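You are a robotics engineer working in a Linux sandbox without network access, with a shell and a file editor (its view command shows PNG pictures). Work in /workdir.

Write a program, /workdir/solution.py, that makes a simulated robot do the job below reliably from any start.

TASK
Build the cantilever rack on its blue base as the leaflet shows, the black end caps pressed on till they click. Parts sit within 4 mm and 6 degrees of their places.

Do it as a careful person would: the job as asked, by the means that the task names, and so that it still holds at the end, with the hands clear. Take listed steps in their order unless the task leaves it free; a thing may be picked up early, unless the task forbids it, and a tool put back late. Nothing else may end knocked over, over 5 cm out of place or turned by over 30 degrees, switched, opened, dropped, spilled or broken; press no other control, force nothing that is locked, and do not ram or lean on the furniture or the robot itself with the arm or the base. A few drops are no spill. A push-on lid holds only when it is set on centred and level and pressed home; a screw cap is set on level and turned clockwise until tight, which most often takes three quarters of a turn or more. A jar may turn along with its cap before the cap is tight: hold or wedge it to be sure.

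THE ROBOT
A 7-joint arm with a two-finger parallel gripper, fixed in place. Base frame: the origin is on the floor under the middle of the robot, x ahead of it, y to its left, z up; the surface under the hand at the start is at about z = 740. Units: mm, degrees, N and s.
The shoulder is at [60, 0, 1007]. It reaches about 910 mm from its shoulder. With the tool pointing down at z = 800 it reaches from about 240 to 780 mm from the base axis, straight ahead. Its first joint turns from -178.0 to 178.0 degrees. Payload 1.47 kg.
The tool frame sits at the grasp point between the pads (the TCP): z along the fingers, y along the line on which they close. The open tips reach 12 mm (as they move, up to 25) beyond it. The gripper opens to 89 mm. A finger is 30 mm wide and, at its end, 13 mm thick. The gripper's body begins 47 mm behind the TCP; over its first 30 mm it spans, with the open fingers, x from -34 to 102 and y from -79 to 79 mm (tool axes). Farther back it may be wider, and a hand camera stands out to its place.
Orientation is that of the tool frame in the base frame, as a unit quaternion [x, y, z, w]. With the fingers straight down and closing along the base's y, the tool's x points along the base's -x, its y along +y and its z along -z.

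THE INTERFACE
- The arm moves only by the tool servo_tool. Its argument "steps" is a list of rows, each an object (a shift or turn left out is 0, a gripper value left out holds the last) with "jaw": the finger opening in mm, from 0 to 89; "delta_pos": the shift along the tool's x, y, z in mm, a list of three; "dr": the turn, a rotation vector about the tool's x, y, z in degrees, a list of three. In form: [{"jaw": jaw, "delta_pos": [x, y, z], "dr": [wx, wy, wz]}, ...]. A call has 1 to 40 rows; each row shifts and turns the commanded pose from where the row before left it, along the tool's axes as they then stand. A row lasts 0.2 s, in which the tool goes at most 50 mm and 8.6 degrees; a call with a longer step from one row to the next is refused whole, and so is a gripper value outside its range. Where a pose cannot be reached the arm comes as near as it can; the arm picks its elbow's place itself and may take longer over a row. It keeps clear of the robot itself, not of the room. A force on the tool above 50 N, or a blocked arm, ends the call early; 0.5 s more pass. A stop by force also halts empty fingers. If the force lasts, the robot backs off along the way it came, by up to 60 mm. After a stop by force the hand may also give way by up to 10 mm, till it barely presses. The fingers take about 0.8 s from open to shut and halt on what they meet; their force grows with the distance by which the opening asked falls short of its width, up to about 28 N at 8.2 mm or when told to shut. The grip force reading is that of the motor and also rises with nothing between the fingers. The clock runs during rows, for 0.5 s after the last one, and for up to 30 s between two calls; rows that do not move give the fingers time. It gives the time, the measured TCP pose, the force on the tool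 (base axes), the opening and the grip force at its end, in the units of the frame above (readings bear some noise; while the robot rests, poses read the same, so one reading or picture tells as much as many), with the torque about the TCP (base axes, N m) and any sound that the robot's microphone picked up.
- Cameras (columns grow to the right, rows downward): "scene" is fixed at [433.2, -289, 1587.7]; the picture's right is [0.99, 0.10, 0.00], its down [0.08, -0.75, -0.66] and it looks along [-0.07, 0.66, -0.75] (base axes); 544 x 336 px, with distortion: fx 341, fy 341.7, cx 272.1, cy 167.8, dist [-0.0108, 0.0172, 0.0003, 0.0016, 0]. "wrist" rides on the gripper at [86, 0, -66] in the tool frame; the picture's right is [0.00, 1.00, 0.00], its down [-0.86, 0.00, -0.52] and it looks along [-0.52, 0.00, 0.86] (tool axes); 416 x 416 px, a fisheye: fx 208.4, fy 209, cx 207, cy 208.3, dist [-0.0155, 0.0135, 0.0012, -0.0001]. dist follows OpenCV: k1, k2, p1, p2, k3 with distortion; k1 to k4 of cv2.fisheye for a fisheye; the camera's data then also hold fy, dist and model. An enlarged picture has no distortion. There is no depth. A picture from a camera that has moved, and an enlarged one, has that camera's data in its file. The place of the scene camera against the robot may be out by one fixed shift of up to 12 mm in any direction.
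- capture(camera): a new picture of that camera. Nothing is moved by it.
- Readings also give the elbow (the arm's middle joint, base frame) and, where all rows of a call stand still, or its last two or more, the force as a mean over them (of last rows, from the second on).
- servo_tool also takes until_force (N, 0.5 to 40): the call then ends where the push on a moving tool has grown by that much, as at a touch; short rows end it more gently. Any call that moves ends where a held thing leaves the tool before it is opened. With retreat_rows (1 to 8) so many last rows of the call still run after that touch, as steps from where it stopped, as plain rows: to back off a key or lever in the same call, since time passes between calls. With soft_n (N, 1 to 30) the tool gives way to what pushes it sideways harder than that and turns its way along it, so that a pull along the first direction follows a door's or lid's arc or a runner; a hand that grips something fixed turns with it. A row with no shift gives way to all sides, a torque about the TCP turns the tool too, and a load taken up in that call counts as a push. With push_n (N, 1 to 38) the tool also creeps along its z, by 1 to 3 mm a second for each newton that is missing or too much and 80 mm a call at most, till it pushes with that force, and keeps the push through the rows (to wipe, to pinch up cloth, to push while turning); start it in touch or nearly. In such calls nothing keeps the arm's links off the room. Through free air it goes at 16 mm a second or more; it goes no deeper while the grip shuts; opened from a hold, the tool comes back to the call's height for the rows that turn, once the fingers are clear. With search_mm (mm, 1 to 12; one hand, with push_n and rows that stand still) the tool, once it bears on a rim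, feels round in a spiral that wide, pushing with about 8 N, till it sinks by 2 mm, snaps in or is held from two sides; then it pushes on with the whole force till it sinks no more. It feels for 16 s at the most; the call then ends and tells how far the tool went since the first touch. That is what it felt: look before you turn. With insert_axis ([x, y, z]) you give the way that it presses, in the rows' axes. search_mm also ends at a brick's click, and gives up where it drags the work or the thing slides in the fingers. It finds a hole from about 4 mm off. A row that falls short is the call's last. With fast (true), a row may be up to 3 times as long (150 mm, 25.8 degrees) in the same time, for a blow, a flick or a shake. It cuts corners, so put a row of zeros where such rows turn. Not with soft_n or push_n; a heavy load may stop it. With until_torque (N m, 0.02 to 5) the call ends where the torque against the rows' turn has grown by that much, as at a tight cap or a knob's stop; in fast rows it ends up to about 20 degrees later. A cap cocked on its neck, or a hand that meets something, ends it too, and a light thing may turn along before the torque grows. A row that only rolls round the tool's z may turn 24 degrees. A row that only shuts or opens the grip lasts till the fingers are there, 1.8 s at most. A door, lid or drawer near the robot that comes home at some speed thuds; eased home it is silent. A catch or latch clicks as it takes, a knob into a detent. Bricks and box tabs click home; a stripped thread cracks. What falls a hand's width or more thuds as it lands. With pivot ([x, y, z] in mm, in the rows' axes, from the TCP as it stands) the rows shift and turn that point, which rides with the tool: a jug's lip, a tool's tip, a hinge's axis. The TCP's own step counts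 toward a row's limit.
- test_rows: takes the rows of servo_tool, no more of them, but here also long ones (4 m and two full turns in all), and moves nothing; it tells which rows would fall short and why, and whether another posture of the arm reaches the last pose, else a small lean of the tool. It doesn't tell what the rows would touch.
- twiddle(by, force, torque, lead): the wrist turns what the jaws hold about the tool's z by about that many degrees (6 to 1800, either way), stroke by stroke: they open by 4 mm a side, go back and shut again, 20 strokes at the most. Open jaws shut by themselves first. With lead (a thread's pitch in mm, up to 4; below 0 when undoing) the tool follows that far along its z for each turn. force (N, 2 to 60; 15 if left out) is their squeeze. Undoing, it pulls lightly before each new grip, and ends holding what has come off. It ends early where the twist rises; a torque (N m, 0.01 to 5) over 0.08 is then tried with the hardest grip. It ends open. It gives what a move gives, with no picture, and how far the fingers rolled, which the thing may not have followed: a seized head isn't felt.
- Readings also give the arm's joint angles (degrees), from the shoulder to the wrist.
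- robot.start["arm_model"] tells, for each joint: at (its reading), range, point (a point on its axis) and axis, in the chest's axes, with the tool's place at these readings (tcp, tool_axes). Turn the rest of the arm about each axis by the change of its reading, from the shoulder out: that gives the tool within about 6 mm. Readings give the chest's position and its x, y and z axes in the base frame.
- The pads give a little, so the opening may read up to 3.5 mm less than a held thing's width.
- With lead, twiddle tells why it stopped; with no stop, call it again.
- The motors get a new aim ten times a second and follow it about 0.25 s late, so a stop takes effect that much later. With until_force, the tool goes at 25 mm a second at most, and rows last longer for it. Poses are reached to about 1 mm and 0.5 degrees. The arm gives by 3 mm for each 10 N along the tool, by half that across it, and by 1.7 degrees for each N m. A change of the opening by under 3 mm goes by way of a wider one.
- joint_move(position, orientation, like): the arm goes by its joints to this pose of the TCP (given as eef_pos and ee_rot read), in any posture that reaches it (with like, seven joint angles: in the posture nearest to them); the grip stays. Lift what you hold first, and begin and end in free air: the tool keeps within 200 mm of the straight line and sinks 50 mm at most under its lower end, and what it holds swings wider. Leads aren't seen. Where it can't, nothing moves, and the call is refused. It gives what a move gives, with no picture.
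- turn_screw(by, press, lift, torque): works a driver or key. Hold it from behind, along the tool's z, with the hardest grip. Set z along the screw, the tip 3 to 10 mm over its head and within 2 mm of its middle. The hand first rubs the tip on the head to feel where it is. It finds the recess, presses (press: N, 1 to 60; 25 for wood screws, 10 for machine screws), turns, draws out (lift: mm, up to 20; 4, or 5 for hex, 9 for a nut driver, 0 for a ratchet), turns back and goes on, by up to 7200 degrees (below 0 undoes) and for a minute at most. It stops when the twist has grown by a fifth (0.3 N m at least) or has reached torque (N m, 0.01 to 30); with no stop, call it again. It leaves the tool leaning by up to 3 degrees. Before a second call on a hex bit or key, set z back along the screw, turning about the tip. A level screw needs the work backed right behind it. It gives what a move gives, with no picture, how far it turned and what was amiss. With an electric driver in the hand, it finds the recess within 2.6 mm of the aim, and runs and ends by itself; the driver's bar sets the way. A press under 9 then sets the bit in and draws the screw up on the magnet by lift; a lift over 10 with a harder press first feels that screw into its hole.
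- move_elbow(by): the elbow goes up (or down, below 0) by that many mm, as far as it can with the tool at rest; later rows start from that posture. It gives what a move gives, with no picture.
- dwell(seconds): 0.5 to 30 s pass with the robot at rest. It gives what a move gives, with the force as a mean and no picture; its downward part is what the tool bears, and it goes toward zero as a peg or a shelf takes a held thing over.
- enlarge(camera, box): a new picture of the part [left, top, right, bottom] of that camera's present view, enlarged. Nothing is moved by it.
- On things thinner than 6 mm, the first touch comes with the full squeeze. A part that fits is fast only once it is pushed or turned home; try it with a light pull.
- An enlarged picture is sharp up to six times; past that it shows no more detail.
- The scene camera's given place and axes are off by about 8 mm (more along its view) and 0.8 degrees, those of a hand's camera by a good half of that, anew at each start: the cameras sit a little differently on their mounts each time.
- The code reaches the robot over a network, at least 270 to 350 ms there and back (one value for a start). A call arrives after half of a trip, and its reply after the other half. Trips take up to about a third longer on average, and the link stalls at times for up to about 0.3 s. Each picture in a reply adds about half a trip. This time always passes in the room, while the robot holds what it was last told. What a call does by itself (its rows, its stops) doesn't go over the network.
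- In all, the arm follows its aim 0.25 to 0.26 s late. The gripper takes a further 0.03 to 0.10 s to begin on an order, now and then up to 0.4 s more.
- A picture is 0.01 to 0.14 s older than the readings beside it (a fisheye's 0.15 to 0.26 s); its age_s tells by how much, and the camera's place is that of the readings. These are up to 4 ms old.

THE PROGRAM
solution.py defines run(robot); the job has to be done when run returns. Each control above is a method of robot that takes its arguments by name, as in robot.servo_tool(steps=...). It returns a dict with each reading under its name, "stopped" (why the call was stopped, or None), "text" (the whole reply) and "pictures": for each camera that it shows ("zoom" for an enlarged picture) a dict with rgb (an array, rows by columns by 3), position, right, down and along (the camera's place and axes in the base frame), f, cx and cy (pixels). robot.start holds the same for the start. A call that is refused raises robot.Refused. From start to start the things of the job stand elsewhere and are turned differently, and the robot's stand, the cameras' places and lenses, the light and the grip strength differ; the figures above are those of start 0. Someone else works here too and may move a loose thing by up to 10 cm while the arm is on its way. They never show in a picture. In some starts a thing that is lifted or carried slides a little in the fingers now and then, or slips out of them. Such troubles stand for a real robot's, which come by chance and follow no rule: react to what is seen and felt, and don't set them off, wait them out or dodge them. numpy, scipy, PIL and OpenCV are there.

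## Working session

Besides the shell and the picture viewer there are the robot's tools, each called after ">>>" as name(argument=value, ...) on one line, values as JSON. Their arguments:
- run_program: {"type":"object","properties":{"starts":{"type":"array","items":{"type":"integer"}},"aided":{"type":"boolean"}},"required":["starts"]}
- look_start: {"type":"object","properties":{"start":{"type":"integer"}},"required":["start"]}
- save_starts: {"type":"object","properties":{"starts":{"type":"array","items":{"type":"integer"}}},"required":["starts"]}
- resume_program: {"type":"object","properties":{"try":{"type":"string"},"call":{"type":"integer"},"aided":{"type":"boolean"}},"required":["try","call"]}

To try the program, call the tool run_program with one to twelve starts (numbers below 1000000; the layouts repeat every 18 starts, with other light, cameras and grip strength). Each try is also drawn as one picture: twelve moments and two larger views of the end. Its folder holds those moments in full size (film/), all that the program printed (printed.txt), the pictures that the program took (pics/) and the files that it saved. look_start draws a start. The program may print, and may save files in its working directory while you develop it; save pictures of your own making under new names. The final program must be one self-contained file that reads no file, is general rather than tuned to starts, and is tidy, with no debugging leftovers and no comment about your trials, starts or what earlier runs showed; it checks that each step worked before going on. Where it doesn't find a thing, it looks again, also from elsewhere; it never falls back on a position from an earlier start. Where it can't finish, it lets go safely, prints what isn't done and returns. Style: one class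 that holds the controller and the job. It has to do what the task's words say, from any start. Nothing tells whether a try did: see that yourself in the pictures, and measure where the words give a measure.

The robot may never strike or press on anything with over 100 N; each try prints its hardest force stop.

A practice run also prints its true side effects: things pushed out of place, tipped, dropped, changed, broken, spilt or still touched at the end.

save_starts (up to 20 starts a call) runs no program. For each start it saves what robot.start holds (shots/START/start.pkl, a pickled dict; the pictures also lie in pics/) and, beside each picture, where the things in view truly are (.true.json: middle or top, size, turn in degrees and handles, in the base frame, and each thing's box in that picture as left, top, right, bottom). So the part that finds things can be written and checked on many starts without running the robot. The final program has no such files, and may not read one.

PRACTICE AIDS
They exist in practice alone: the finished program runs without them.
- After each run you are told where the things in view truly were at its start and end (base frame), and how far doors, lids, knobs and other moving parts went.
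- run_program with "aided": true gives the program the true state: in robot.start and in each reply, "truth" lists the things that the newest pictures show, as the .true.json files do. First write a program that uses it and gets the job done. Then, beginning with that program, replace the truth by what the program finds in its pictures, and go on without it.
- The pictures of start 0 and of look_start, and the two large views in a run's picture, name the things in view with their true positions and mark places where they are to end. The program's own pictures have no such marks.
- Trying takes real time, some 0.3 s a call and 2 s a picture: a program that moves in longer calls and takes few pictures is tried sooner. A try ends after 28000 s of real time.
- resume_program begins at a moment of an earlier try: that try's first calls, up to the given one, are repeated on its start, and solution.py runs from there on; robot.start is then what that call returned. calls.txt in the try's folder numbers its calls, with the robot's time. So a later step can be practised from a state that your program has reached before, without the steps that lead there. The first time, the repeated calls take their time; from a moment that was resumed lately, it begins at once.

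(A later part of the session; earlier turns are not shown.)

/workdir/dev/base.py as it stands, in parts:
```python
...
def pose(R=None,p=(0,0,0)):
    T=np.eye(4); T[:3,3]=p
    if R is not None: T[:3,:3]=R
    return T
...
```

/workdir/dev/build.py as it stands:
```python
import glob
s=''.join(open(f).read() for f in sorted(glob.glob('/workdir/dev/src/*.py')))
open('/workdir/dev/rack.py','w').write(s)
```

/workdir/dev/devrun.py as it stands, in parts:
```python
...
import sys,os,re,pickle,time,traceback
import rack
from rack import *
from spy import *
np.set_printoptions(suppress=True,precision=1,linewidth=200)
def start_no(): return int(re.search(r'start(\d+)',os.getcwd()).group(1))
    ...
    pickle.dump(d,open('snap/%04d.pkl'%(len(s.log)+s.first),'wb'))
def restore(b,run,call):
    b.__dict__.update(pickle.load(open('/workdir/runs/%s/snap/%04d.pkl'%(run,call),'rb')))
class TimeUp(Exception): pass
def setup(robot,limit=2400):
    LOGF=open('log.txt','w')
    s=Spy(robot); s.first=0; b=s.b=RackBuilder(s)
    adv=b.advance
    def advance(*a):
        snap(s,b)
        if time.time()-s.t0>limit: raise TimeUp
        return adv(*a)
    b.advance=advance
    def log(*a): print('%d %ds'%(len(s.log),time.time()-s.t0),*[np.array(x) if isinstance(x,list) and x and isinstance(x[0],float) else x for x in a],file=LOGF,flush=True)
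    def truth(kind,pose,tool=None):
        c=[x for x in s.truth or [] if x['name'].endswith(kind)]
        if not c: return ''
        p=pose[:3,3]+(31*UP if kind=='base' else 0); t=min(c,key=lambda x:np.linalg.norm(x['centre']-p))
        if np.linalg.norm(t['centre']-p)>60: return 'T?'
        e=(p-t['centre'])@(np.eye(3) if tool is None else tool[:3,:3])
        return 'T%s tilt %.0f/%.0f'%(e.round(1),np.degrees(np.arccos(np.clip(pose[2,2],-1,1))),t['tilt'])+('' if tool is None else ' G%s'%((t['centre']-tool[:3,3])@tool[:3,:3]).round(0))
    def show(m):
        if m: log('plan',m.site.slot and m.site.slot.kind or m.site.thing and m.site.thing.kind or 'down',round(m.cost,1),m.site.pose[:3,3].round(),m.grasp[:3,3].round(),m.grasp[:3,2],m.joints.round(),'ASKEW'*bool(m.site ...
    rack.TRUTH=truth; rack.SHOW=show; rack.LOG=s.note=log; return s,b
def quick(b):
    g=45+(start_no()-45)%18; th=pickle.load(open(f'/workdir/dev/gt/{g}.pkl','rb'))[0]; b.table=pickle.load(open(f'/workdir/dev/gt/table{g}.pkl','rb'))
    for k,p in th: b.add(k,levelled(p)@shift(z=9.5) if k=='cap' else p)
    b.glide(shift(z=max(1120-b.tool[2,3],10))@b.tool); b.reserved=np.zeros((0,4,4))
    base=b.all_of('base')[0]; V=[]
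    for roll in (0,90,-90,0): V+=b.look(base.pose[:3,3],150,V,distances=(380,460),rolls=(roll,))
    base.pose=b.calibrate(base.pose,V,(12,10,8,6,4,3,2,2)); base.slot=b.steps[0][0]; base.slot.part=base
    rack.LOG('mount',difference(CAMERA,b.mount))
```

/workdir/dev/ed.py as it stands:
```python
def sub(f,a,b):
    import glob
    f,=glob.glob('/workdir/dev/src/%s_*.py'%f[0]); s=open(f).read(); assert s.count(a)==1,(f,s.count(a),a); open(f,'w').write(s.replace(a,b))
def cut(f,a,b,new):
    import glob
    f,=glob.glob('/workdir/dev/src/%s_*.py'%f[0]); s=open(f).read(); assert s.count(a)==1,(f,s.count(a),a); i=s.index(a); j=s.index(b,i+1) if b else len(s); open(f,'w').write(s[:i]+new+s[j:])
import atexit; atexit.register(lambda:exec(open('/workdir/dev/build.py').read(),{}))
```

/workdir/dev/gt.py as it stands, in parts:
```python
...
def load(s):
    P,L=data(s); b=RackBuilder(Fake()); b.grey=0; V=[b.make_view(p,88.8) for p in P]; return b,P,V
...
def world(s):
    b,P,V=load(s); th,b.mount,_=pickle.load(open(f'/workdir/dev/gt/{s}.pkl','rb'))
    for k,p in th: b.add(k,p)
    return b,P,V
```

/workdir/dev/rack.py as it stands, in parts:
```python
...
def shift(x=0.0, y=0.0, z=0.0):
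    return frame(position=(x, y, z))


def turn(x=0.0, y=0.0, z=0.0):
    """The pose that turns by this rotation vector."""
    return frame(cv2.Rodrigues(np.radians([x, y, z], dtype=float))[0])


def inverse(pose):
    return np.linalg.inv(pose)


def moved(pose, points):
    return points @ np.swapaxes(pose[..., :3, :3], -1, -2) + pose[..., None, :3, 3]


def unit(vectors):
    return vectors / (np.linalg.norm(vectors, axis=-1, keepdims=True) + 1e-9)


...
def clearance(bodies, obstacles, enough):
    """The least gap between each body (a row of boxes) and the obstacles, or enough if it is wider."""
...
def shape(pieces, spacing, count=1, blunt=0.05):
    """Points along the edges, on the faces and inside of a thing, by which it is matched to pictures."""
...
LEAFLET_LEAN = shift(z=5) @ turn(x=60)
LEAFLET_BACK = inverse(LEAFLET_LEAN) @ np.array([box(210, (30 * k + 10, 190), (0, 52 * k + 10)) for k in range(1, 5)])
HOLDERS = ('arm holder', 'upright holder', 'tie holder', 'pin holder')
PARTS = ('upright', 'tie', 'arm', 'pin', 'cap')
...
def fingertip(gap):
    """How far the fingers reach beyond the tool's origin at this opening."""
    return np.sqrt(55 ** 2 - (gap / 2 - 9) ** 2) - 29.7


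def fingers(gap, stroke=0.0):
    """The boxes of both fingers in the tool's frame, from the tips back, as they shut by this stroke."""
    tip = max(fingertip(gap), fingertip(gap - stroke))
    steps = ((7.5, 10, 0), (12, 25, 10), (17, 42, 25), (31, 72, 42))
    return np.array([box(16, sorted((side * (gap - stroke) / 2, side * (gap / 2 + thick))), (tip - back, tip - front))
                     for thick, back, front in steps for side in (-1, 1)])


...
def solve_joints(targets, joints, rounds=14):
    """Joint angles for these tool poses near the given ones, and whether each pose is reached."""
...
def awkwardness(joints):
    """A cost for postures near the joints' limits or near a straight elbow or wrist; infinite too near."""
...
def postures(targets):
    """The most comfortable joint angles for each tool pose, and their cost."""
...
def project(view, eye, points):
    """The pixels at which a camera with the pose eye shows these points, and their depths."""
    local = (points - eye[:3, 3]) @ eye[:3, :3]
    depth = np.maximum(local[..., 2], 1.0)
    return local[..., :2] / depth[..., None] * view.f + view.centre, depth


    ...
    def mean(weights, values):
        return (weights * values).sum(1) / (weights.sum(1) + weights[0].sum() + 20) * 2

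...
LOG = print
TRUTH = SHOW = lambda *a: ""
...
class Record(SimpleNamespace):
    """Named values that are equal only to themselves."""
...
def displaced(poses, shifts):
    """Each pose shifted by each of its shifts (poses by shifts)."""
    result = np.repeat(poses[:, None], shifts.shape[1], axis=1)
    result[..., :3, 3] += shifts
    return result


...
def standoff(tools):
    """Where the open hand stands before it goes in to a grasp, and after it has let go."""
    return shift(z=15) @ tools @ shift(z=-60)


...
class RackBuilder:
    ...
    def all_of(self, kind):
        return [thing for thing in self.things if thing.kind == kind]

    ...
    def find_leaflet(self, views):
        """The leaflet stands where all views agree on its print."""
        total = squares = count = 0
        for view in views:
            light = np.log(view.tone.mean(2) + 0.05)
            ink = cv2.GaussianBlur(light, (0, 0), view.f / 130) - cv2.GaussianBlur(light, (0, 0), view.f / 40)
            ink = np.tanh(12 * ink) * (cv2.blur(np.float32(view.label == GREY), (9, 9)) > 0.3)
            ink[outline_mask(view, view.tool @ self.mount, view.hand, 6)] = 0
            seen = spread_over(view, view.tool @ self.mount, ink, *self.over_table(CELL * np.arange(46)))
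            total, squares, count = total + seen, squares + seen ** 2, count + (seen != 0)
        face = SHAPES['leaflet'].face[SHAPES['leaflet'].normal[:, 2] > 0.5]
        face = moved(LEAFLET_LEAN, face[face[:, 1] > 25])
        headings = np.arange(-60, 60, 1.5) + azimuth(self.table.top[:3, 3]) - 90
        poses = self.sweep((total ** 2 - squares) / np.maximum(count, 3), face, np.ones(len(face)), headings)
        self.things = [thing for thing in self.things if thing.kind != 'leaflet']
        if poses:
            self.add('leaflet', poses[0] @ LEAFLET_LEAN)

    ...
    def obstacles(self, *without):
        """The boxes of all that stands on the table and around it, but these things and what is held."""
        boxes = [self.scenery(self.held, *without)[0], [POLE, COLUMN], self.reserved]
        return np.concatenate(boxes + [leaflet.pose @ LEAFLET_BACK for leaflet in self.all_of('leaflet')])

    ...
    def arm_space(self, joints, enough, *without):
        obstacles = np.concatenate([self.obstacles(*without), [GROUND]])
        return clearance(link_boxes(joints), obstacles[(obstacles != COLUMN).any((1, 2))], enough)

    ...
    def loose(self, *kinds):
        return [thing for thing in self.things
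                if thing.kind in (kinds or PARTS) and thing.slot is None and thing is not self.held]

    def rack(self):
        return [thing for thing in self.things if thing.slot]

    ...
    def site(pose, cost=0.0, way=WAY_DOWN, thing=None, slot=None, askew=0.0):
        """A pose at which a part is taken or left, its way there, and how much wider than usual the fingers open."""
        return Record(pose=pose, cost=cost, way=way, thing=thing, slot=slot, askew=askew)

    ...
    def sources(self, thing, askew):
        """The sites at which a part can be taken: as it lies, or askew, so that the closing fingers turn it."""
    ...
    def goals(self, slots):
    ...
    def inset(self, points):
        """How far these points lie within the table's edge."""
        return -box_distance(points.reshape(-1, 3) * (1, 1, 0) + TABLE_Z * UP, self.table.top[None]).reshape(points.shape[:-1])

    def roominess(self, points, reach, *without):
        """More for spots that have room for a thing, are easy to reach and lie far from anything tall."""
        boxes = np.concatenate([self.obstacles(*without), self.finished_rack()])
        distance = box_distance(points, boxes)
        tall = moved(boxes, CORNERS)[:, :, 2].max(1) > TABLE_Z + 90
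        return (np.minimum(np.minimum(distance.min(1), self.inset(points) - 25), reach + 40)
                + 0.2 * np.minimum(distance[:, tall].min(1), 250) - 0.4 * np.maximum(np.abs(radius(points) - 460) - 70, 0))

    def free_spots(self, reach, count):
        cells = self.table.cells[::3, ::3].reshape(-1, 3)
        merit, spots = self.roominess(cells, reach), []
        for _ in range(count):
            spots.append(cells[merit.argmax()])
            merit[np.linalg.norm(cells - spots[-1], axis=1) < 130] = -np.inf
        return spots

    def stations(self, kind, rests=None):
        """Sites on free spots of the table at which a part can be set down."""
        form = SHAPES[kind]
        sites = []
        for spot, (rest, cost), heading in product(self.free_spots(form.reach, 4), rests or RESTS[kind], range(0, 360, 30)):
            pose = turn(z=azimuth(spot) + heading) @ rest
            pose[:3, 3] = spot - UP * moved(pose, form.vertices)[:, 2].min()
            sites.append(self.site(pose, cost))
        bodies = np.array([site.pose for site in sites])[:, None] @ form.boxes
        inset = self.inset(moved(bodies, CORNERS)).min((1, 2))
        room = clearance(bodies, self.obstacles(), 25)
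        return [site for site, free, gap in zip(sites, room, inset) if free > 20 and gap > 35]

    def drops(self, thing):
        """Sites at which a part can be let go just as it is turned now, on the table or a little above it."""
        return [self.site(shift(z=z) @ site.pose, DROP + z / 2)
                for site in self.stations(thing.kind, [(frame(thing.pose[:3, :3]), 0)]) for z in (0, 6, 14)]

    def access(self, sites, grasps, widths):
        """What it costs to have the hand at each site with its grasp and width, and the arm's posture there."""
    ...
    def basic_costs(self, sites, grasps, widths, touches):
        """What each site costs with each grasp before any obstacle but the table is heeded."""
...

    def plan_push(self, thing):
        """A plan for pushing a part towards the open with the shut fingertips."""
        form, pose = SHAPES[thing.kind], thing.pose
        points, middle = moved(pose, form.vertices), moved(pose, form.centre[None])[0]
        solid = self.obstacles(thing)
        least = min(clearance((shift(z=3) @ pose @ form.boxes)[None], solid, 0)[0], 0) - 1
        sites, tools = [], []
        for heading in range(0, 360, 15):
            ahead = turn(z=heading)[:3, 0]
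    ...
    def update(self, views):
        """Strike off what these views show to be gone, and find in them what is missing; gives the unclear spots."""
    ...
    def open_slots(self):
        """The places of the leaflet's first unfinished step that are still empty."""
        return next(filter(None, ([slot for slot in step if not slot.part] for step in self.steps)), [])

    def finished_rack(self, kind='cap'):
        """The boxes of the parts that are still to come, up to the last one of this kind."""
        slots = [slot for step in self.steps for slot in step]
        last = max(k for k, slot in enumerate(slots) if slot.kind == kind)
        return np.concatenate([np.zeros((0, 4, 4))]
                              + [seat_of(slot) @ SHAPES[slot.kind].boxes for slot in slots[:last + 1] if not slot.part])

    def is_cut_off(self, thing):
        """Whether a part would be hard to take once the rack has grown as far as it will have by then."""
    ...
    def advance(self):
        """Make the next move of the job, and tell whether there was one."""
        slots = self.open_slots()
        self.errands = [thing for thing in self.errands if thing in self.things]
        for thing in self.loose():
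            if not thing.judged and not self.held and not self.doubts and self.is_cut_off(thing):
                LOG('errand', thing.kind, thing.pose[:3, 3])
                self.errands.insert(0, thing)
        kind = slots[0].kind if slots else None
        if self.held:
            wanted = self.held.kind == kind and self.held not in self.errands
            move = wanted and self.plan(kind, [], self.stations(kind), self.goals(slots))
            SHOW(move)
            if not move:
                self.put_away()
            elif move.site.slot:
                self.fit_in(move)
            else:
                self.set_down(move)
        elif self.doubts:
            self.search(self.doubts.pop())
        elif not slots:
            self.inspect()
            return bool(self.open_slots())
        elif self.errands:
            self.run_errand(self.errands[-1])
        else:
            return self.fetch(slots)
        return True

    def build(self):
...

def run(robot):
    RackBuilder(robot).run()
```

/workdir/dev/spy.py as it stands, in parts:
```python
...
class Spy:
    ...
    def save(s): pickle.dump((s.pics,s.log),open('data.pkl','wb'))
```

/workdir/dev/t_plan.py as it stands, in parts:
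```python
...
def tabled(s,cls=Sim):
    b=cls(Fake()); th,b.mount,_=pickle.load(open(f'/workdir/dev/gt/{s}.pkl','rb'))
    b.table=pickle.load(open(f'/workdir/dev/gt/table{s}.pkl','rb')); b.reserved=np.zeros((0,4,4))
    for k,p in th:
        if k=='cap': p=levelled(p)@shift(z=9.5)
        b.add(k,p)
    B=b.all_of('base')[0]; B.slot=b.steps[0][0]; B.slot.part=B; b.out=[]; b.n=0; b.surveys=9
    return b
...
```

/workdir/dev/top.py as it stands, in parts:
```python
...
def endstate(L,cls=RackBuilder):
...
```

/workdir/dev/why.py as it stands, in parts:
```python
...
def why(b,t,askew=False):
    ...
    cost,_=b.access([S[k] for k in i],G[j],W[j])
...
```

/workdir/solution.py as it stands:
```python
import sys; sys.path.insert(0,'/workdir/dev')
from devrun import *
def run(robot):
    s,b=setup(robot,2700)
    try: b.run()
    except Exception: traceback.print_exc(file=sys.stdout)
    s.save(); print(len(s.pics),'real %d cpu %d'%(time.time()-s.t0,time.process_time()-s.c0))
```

View /tmp/m.png

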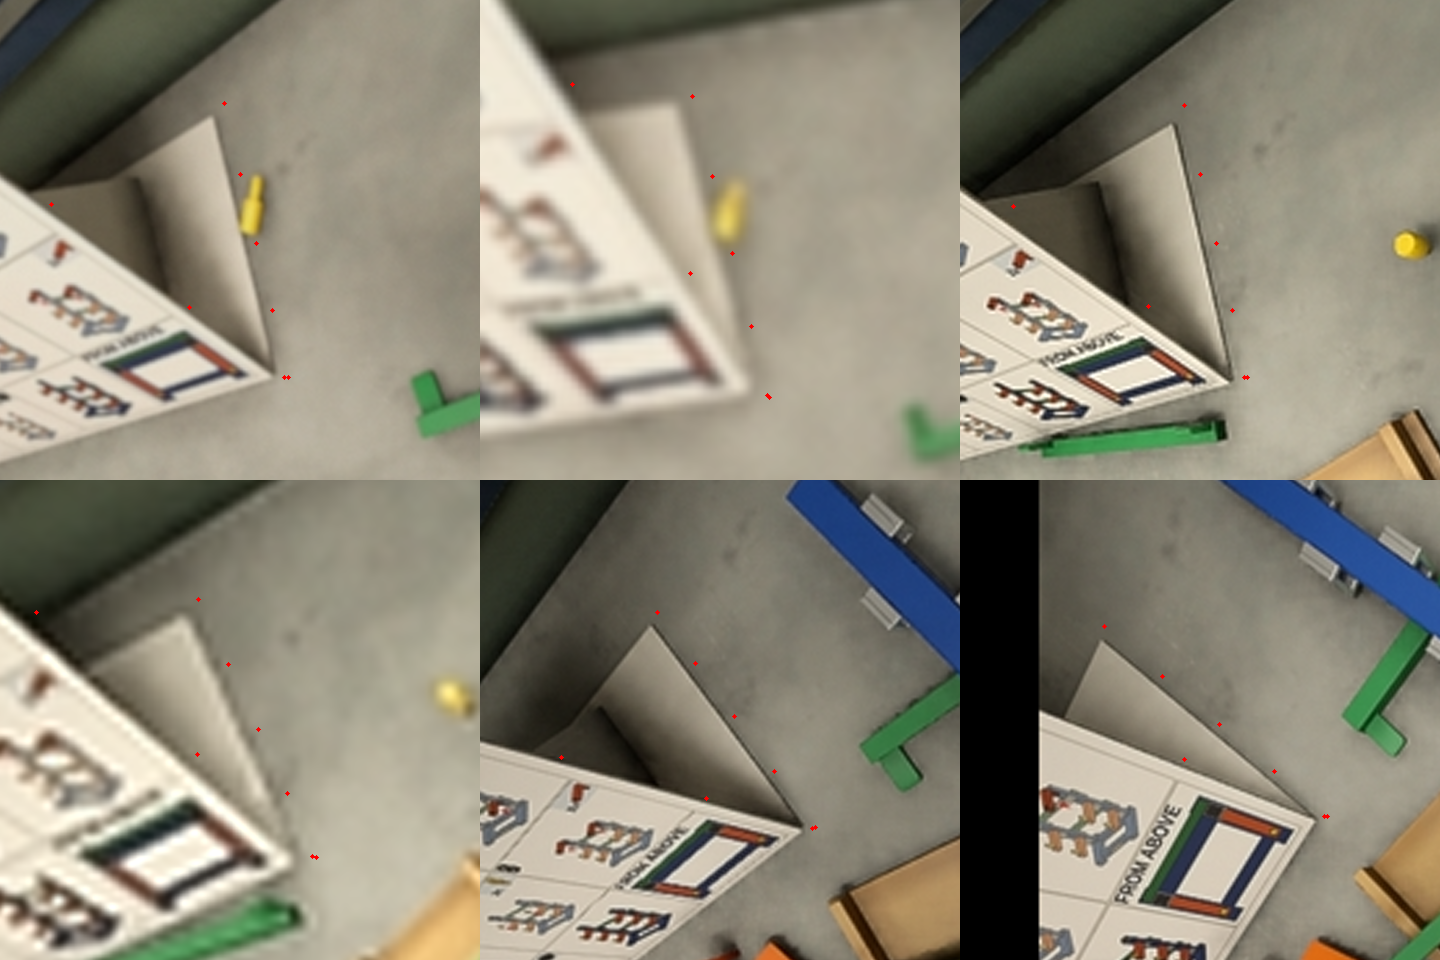

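```bash
cd /workdir/dev; export OMP_NUM_THREADS=1 OPENBLAS_NUM_THREADS=1; cat > t14.py <<'E'
from gt import *
I=[]
for s in (60,50,53):
    b,P,V=world(s); L=b.all_of('leaflet')[0].pose; F=L@inverse(LEAFLET_LEAN)
    # ortho views on the sheet's plane and on the table
    for plane,(x0,y0,w,h),n in ((L,(-240,-30,480,360),0),(F,(-260,-30,480,360),1)):
        sc=[]
        for v in V:
            eye=v.tool@b.mount; q=moved(plane,np.array([[-210,0,0],[210,0,0],[-210,297,0],[210,297,0.]] if n==0 else [[-210,0,0],[-210,190,0]])); px,d=project(v,eye,q)
            ok=((px>5)&(px<np.array(v.label.shape[::-1])-5)).all(); loc=moved(inverse(F),eye[None,:3,3])[0]
            sc.append(ok*(v.f/d.mean() if n==0 else (-loc[0]-100)/d.mean()))
        k=int(np.argmax(sc)); v=V[k]; eye=v.tool@b.mount
        g=np.stack(np.meshgrid(x0+np.arange(w),y0+h-1-np.arange(h),[0]),-1)[:,:,0].astype(float)
        px=project(v,eye,moved(plane,g.reshape(-1,3)))[0].reshape(h,w,2).astype(np.float32)
        im=cv2.remap(P[k]['rgb'],px,None,cv2.INTER_CUBIC)
        cv2.rectangle(im,(-210-x0,y0+h-1),(210-x0,y0+h-1-(297 if n==0 else 190)),(255,0,0),1); I.append(im)
cv2.imwrite('/tmp/m.png',np.vstack([np.hstack(I[k::2]) for k in (0,1)])[...,::-1])
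E
python3 t14.py
```

```text
(no output)
```

View /tmp/m.png

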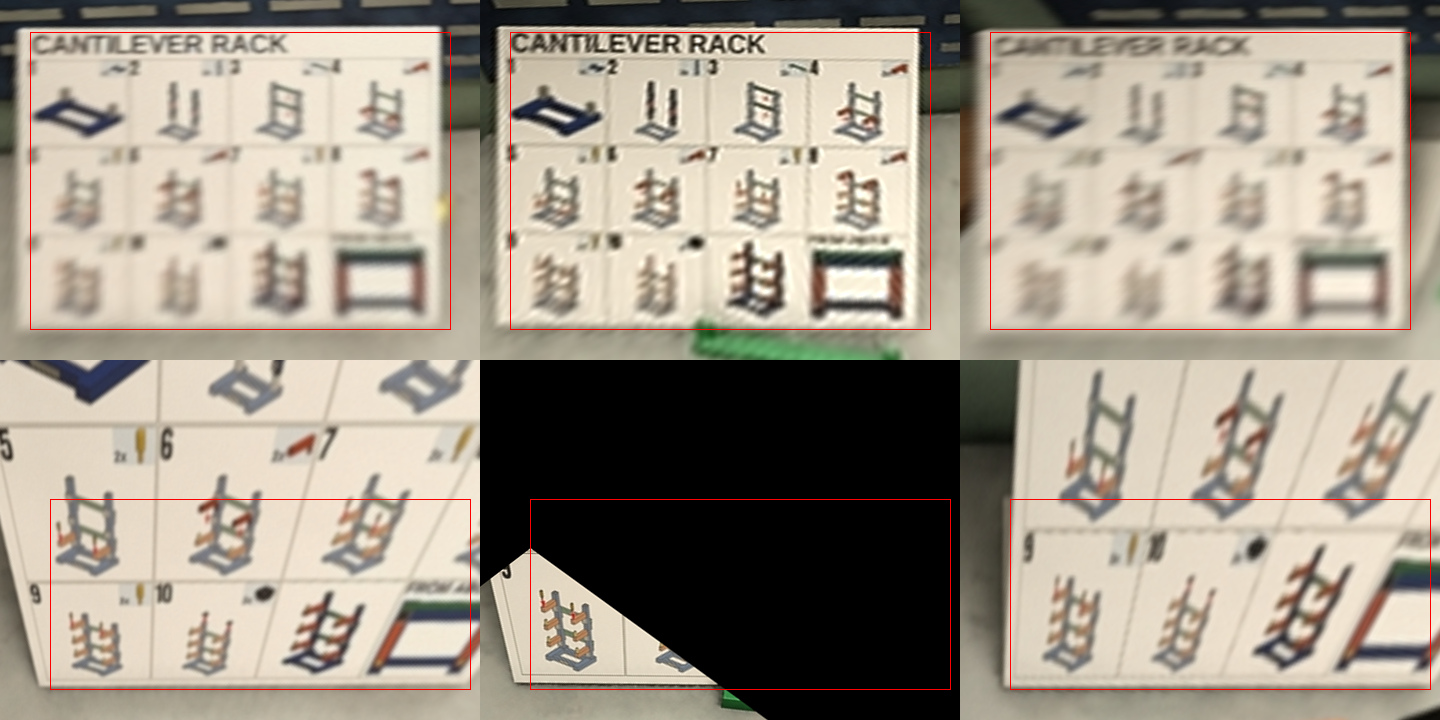

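```bash
cd /workdir/dev; export OMP_NUM_THREADS=1 OPENBLAS_NUM_THREADS=1; cat > /tmp/e.py <<'E'
import sys; sys.path.insert(0,'/workdir/dev')
from ed import *
cut('b','LEAFLET_BACK =','HOLDERS','''LEAFLET_PRINT = shift(10, -2)       # where the middle of the print lies against the sheet's foot
LEAFLET_BACK = inverse(LEAFLET_LEAN) @ np.array(
    [box(210, (0, 190), (0, 3))] + [box(135, (30 * k + 10, 190), (0, 52 * k + 10)) for k in range(1, 5)])
''')
sub('g',"self.add('leaflet', poses[0] @ LEAFLET_LEAN)","self.add('leaflet', poses[0] @ inverse(LEAFLET_PRINT) @ LEAFLET_LEAN)")
E
python3 /tmp/e.py; python3 - <<'E'
import sys; sys.path.insert(0,'/workdir/dev')
from gt import *
for s in range(45,63):
    f=f'/workdir/dev/gt/{s}.pkl'; th,m,g=pickle.load(open(f,'rb'))
    th=[(k,p@inverse(LEAFLET_LEAN)@inverse(LEAFLET_PRINT)@LEAFLET_LEAN if k=='leaflet' else p) for k,p in th]
    pickle.dump((th,m,g),open(f,'wb'))
E
cat > t15.py <<'E'
from why import *
import t_plan
def detail(s,kind,xy):
    b=t_plan.tabled(s); t=min(b.all_of(kind),key=lambda t:np.linalg.norm(t.pose[:2,3]-xy)); print('L',s%18); why(b,t); why(b,t,True)
    G,W,Tc,Q=GRASPS[t.kind]; S=b.sources(t,False); basic=b.basic_costs(S,G,W,Tc); i,j=np.nonzero(np.isfinite(basic))
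    tools=np.array([S[k].pose for k in i])@G[j]; obs=np.concatenate([b.obstacles(t),[GROUND]])
    f=np.array([fingers(w+PLAY,PLAY) for w in W[j]]); gf=clearance(tools[:,None]@f,obs,6); gh=clearance(tools[:,None]@HAND,obs,16); J,c=postures(tools)
    for k in np.flatnonzero((gf>1.2)&(gh>2))[:24]:
        T=tools[k]; path=np.array([shift(z=60)@T,shift(z=30)@T,standoff(T),T@shift(z=-40),T@shift(z=-20)])
        th,re=solve_joints(path,np.tile(J[k],(5,1)),5)
        print(T[:3,2].round(2),T[:3,0].round(1),round(c[k],1),J[k].round(),clearance(path[:,None]@f[k],obs,9).round(),clearance(path[:,None]@HAND,obs,19).round(),re*1,b.arm_space(th,30).round(),awkwardness(th).round())
    t0=time.time(); m=b.plan_push(t); print('push',m and (m.site.way[1],m.cost),time.time()-t0)
if __name__=='__main__':
  detail(59,'arm',(-54,490)); detail(60,'pin',(626,612))
E
python3 t15.py
```

```text
L 5
arm src cost 0 basic 240 fingers 32 hand 79 both 18 +ik 0 +arm 0 access 0 best finger gap [ 1.04  1.04 -7.86]
   to a station: None
arm src cost 0 basic 1180 fingers 46 hand 427 both 32 +ik 6 +arm 4 access 0 best finger gap [2.06 2.06 2.06]
   to a station: None
[ 0.58 -0.58 -0.57] [-0.8 -0.4 -0.4] inf [0. 0. 0. 0. 0. 0. 0.] [9. 9. 9. 9. 9.] [19. 19. 19. 19. 16.] [0 0 0 0 0] [-24. -19. -33. -25. -19.] [inf inf inf inf inf]
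[ 0.58 -0.58 -0.57] [-0.8 -0.4 -0.4] inf [0. 0. 0. 0. 0. 0. 0.] [9. 9. 9. 9. 9.] [19. 19. 19. 19. 19.] [0 0 0 0 0] [-26. -21. -34. -27. -21.] [inf inf inf inf inf]
[ 0.58 -0.58 -0.57] [0.8 0.4 0.4] inf [0. 0. 0. 0. 0. 0. 0.] [9. 9. 9. 9. 9.] [19. 19. 19. 19. 16.] [0 0 0 0 0] [-68. -63. -72. -71. -65.] [inf inf inf inf inf]
[ 0.58 -0.58 -0.57] [0.8 0.4 0.4] inf [0. 0. 0. 0. 0. 0. 0.] [9. 9. 9. 9. 9.] [19. 19. 19. 19. 19.] [0 0 0 0 0] [-70. -65. -71. -72. -67.] [inf inf inf inf inf]
[ 0.58 -0.58 -0.57] [-0.8 -0.4 -0.4] inf [0. 0. 0. 0. 0. 0. 0.] [9. 9. 9. 9. 9.] [19. 19. 19. 19. 17.] [0 0 0 0 0] [-26. -20. -34. -26. -21.] [inf inf inf inf inf]
[ 0.58 -0.58 -0.57] [0.8 0.4 0.4] inf [0. 0. 0. 0. 0. 0. 0.] [9. 9. 9. 9. 9.] [19. 19. 19. 19. 17.] [0 0 0 0 0] [-71. -66. -75. -75. -68.] [inf inf inf inf inf]
[ 0.35 -0.67 -0.66] [-0.9 -0.2 -0.2] inf [0. 0. 0. 0. 0. 0. 0.] [9. 9. 9. 9. 7.] [19. 19. 19. 19. 19.] [0 0 0 0 0] [-20. -19. -24. -23. -21.] [inf inf inf inf inf]
[ 0.35 -0.67 -0.66] [0.9 0.2 0.2] inf [0. 0. 0. 0. 0. 0. 0.] [9. 9. 9. 9. 7.] [19. 19. 19. 19. 19.] [0 0 0 0 0] [-41. -41. -38. -40. -41.] [inf inf inf inf inf]
[ 0.35 -0.67 -0.66] [-0.9 -0.2 -0.2] inf [0. 0. 0. 0. 0. 0. 0.] [9. 9. 9. 9. 9.] [19. 19. 19. 19. 19.] [0 0 0 0 0] [-23. -22. -27. -26. -23.] [inf inf inf inf inf]
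[ 0.35 -0.67 -0.66] [0.9 0.2 0.2] inf [0. 0. 0. 0. 0. 0. 0.] [9. 9. 9. 9. 9.] [19. 19. 19. 19. 19.] [0 0 0 0 0] [-46. -45. -42. -45. -45.] [inf inf inf inf inf]
[ 0.09 -0.71 -0.7 ] [-1.  -0.1 -0.1] inf [0. 0. 0. 0. 0. 0. 0.] [9. 9. 9. 9. 8.] [19. 19. 19. 19. 18.] [0 0 0 0 0] [-17. -16. -17. -17. -17.] [inf inf inf inf inf]
[ 0.09 -0.71 -0.7 ] [-1.  -0.1 -0.1] inf [0. 0. 0. 0. 0. 0. 0.] [9. 9. 9. 9. 9.] [19. 19. 19. 19. 19.] [0 0 0 0 0] [-17. -17. -17. -17. -18.] [inf inf inf inf inf]
[ 0.09 -0.71 -0.7 ] [1.  0.1 0.1] inf [0. 0. 0. 0. 0. 0. 0.] [9. 9. 9. 9. 8.] [19. 19. 19. 19. 18.] [0 0 0 0 0] [-6. -7.  0. -4. -6.] [inf inf inf inf inf]
[ 0.09 -0.71 -0.7 ] [1.  0.1 0.1] inf [0. 0. 0. 0. 0. 0. 0.] [9. 9. 9. 9. 9.] [19. 19. 19. 19. 19.] [0 0 0 0 0] [-7. -7.  1. -4. -7.] [inf inf inf inf inf]
[ 0.09 -0.71 -0.7 ] [-1.  -0.1 -0.1] inf [0. 0. 0. 0. 0. 0. 0.] [9. 9. 9. 9. 9.] [19. 19. 19. 19. 19.] [0 0 0 0 0] [-20. -19. -20. -20. -19.] [inf inf inf inf inf]
[ 0.09 -0.71 -0.7 ] [-1.  -0.1 -0.1] inf [0. 0. 0. 0. 0. 0. 0.] [9. 9. 9. 9. 9.] [19. 19. 19. 19. 19.] [0 0 0 0 0] [-20. -20. -20. -21. -20.] [inf inf inf inf inf]
[ 0.09 -0.71 -0.7 ] [1.  0.1 0.1] inf [0. 0. 0. 0. 0. 0. 0.] [9. 9. 9. 9. 9.] [19. 19. 19. 19. 19.] [0 0 0 0 0] [-11. -11.  -5. -10. -11.] [inf inf inf inf inf]
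[ 0.09 -0.71 -0.7 ] [1.  0.1 0.1] inf [0. 0. 0. 0. 0. 0. 0.] [9. 9. 9. 9. 9.] [19. 19. 19. 19. 19.] [0 0 0 0 0] [-12. -12.  -4.  -9. -11.] [inf inf inf inf inf]
push None 0.321871280670166
L 6
pin src cost 0 basic 34 fingers 16 hand 0 both 0 +ik 0 +arm 0 access 0 best finger gap []
   to a station: None
pin src cost 0 basic 100 fingers 42 hand 0 both 0 +ik 0 +arm 0 access 0 best finger gap []
   to a station: None
push None 2.9752869606018066
```

```bash
cd /workdir/dev; export OMP_NUM_THREADS=1 OPENBLAS_NUM_THREADS=1; cat > /tmp/e.py <<'E'
import sys; sys.path.insert(0,'/workdir/dev')
from ed import *
cut('i','    def plan_push(self',None,'''    def tracks(self, thing):
        """The strokes by which a part can be pushed freely towards the open, each with its gain in room."""
        form, pose = SHAPES[thing.kind], thing.pose
        middle, solid = moved(pose, form.centre[None])[0], self.obstacles(thing)
        least = min(clearance((shift(z=3) @ pose @ form.boxes)[None], solid, 0)[0], 0) - 1
        tracks = []
        for heading in range(0, 360, 10):
            strokes = np.arange(10, 91, 10)[:, None] * turn(z=heading)[:3, 0]
            free = clearance(displaced(pose[None], strokes[None] + 3 * UP)[0][:, None] @ form.boxes, solid, 0) > least
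            free &= self.inset(middle + strokes) > min(self.inset(middle) - 2, 45)
            strokes = strokes[:free.cumprod().sum()][2::3]
            room = self.roominess(np.vstack([middle, middle + strokes]), form.reach, thing)
            tracks += [(heading, stroke, gain) for stroke, gain in zip(strokes, room[1:] - room[0]) if gain > 5]
        return tracks

    def plan_push(self, thing):
        """A plan for pushing a part towards the open with the shut fingertips, chosen among random tries."""
        form, pose = SHAPES[thing.kind], thing.pose
        tracks = self.tracks(thing)
        if not tracks or self.pushes > 12:
            return None
        middle, tips = moved(pose, form.centre[None])[0], fingers(0)[:4]
        foot = moved(pose, form.vertices)[:, 2].min()
        sites, tools = [], []
        for heading, stroke, gain in (tracks[k] for k in self.random.integers(len(tracks), size=5000)):
            lean, side, aside, height = self.random.uniform((0, 0, -18, foot + 2), (60, 360, 18, max(middle[2], foot + 5)))
            roll = 90 * self.random.integers(4)
            tool = turn(z=side) @ turn(y=lean) @ turn(z=roll - side) @ turn(x=180) @ shift(z=-fingertip(0))
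            lowest = moved(tool @ tips, CORNERS)[..., 2].min()
            tools.append(shift(*middle[:2], height - lowest) @ turn(z=heading) @ shift(y=aside) @ tool)
            cost = (lean / 30) ** 2 + (roll % 180 == 0) + abs(aside) / 6 + (height - foot) / 6 - gain / 8
            sites.append(self.site(pose, cost, np.array([stroke + 40 * UP, stroke, 0 * UP]), thing))
        backs = unit(np.array([site.way[1] for site in sites]))[:, None] * np.arange(-form.reach - 35, 9, 3)[:, None]
        tools = displaced(np.array(tools), backs)
        gaps = clearance(tools.reshape(-1, 1, 4, 4) @ tips, pose @ form.boxes, 3).reshape(len(sites), -1)
        tools = tools[np.arange(len(sites)), (gaps < 2).argmax(1) - 1]
        good = gaps.min(1) < -3
        for back in (0, 20, 40):
            good &= clearance(tools[:, None] @ shift(z=-back) @ np.r_[fingers(0), HAND], pose @ form.boxes, 2) > 1.5
        prices = np.where(good, [site.cost for site in sites], np.inf)
        for some in np.array_split(np.argsort(prices)[:good.sum()], 5) if good.sum() > 4 else ():
            grasps = inverse(pose) @ tools[some]
            cost, joints = self.access([sites[k] for k in some], grasps, np.full(len(some), -PLAY))
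            k = np.argmin(cost + prices[some])
            if np.isfinite(cost[k]):
                return Record(site=sites[some[k]], grasp=grasps[k], width=-PLAY, joints=joints[k], cost=cost[k])
        return None
''')
E
python3 /tmp/e.py; cat > t16.py <<'E'
from why import *
import t_plan
for s,kind,xy in ((59,'arm',(-54,490)),(60,'pin',(626,612)),(62,'pin',(537,344)),(56,'pin',(491,114))):
    b=t_plan.tabled(s); t=min(b.all_of(kind),key=lambda t:np.linalg.norm(t.pose[:2,3]-xy)); 
    if s==62: b.things=[x for x in b.things if x is t or x not in b.loose()]
    print('L',s%18,[(h,int(np.linalg.norm(st)),int(g)) for h,st,g in b.tracks(t)][:40])
    t0=time.time(); m=b.plan_push(t); print('push',m and (m.site.way[1],m.cost,m.site.cost,(m.site.pose@m.grasp)[:3,2],(m.site.pose@m.grasp)[:3,3]-t.pose[:3,3]),time.time()-t0)
E
python3 t16.py
```

```text
L 5 [(170, 30, 26), (170, 60, 51), (170, 90, 52)]
push (array([-59.09,  10.42,   0.  ]), np.float64(0.9763158216403542), np.float64(-1.641787552995324), array([ 0.18, -0.05, -0.98]), array([64.04,  8.29, 26.05])) 4.401247501373291
L 6 [(0, 30, 15), (0, 60, 25), (10, 30, 8), (10, 60, 14), (220, 29, 7), (220, 59, 13), (220, 89, 19), (230, 29, 12), (230, 59, 24), (230, 90, 38), (240, 30, 18), (240, 60, 35), (240, 90, 55), (250, 29, 22), (250, 59, 45), (250, 90, 70), (260, 29, 26), (260, 59, 54), (260, 89, 71), (270, 30, 30), (270, 60, 59), (270, 90, 69), (280, 29, 32), (280, 59, 58), (280, 90, 67), (290, 29, 34), (290, 59, 56), (290, 89, 64), (300, 30, 34), (300, 60, 54), (300, 90, 60), (310, 30, 33), (310, 60, 51), (310, 90, 56), (320, 30, 32), (320, 60, 48), (320, 90, 51), (330, 30, 29), (330, 60, 46), (330, 90, 47)]
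push (array([ 28.19, -10.26,   0.  ]), np.float64(1.9375261784592166), np.float64(2.456425789091112), array([-0.08,  0.72, -0.68]), array([-38.86, -15.37,  24.25])) 3.5264179706573486
L 8 [(40, 29, 8), (50, 30, 13), (60, 30, 18), (70, 30, 22), (80, 30, 25), (90, 30, 27), (100, 30, 29), (100, 60, 10), (110, 30, 30), (110, 60, 19), (120, 29, 30), (120, 59, 31), (120, 89, 14), (130, 29, 29), (130, 59, 43), (130, 89, 33), (140, 29, 28), (140, 59, 56), (140, 90, 53), (150, 30, 25), (150, 60, 52), (150, 90, 74), (160, 30, 23), (160, 60, 46), (160, 90, 68), (170, 30, 19), (170, 60, 39), (170, 90, 55), (180, 30, 15), (180, 60, 32), (180, 90, 38)]
push (array([-88.63,  15.63,   0.  ]), np.float64(0.11449418949086576), np.float64(-2.5196866212977156), array([ 0.21, -0.36, -0.91]), array([36.52, 12.75, 25.42])) 3.094799041748047
L 2 [(0, 30, 6), (10, 60, 9), (240, 30, 6), (250, 29, 10), (260, 29, 14), (270, 30, 14), (280, 29, 12), (290, 29, 11), (300, 30, 12), (310, 30, 15), (320, 30, 17), (330, 30, 14), (340, 29, 12), (350, 30, 9)]
push (array([-15.  , -25.98,   0.  ]), np.float64(2.3087144020587793), np.float64(6.171427369194453), array([ 0.12,  0.73, -0.67]), array([29.19, -4.48, 18.84])) 3.593906879425049
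```

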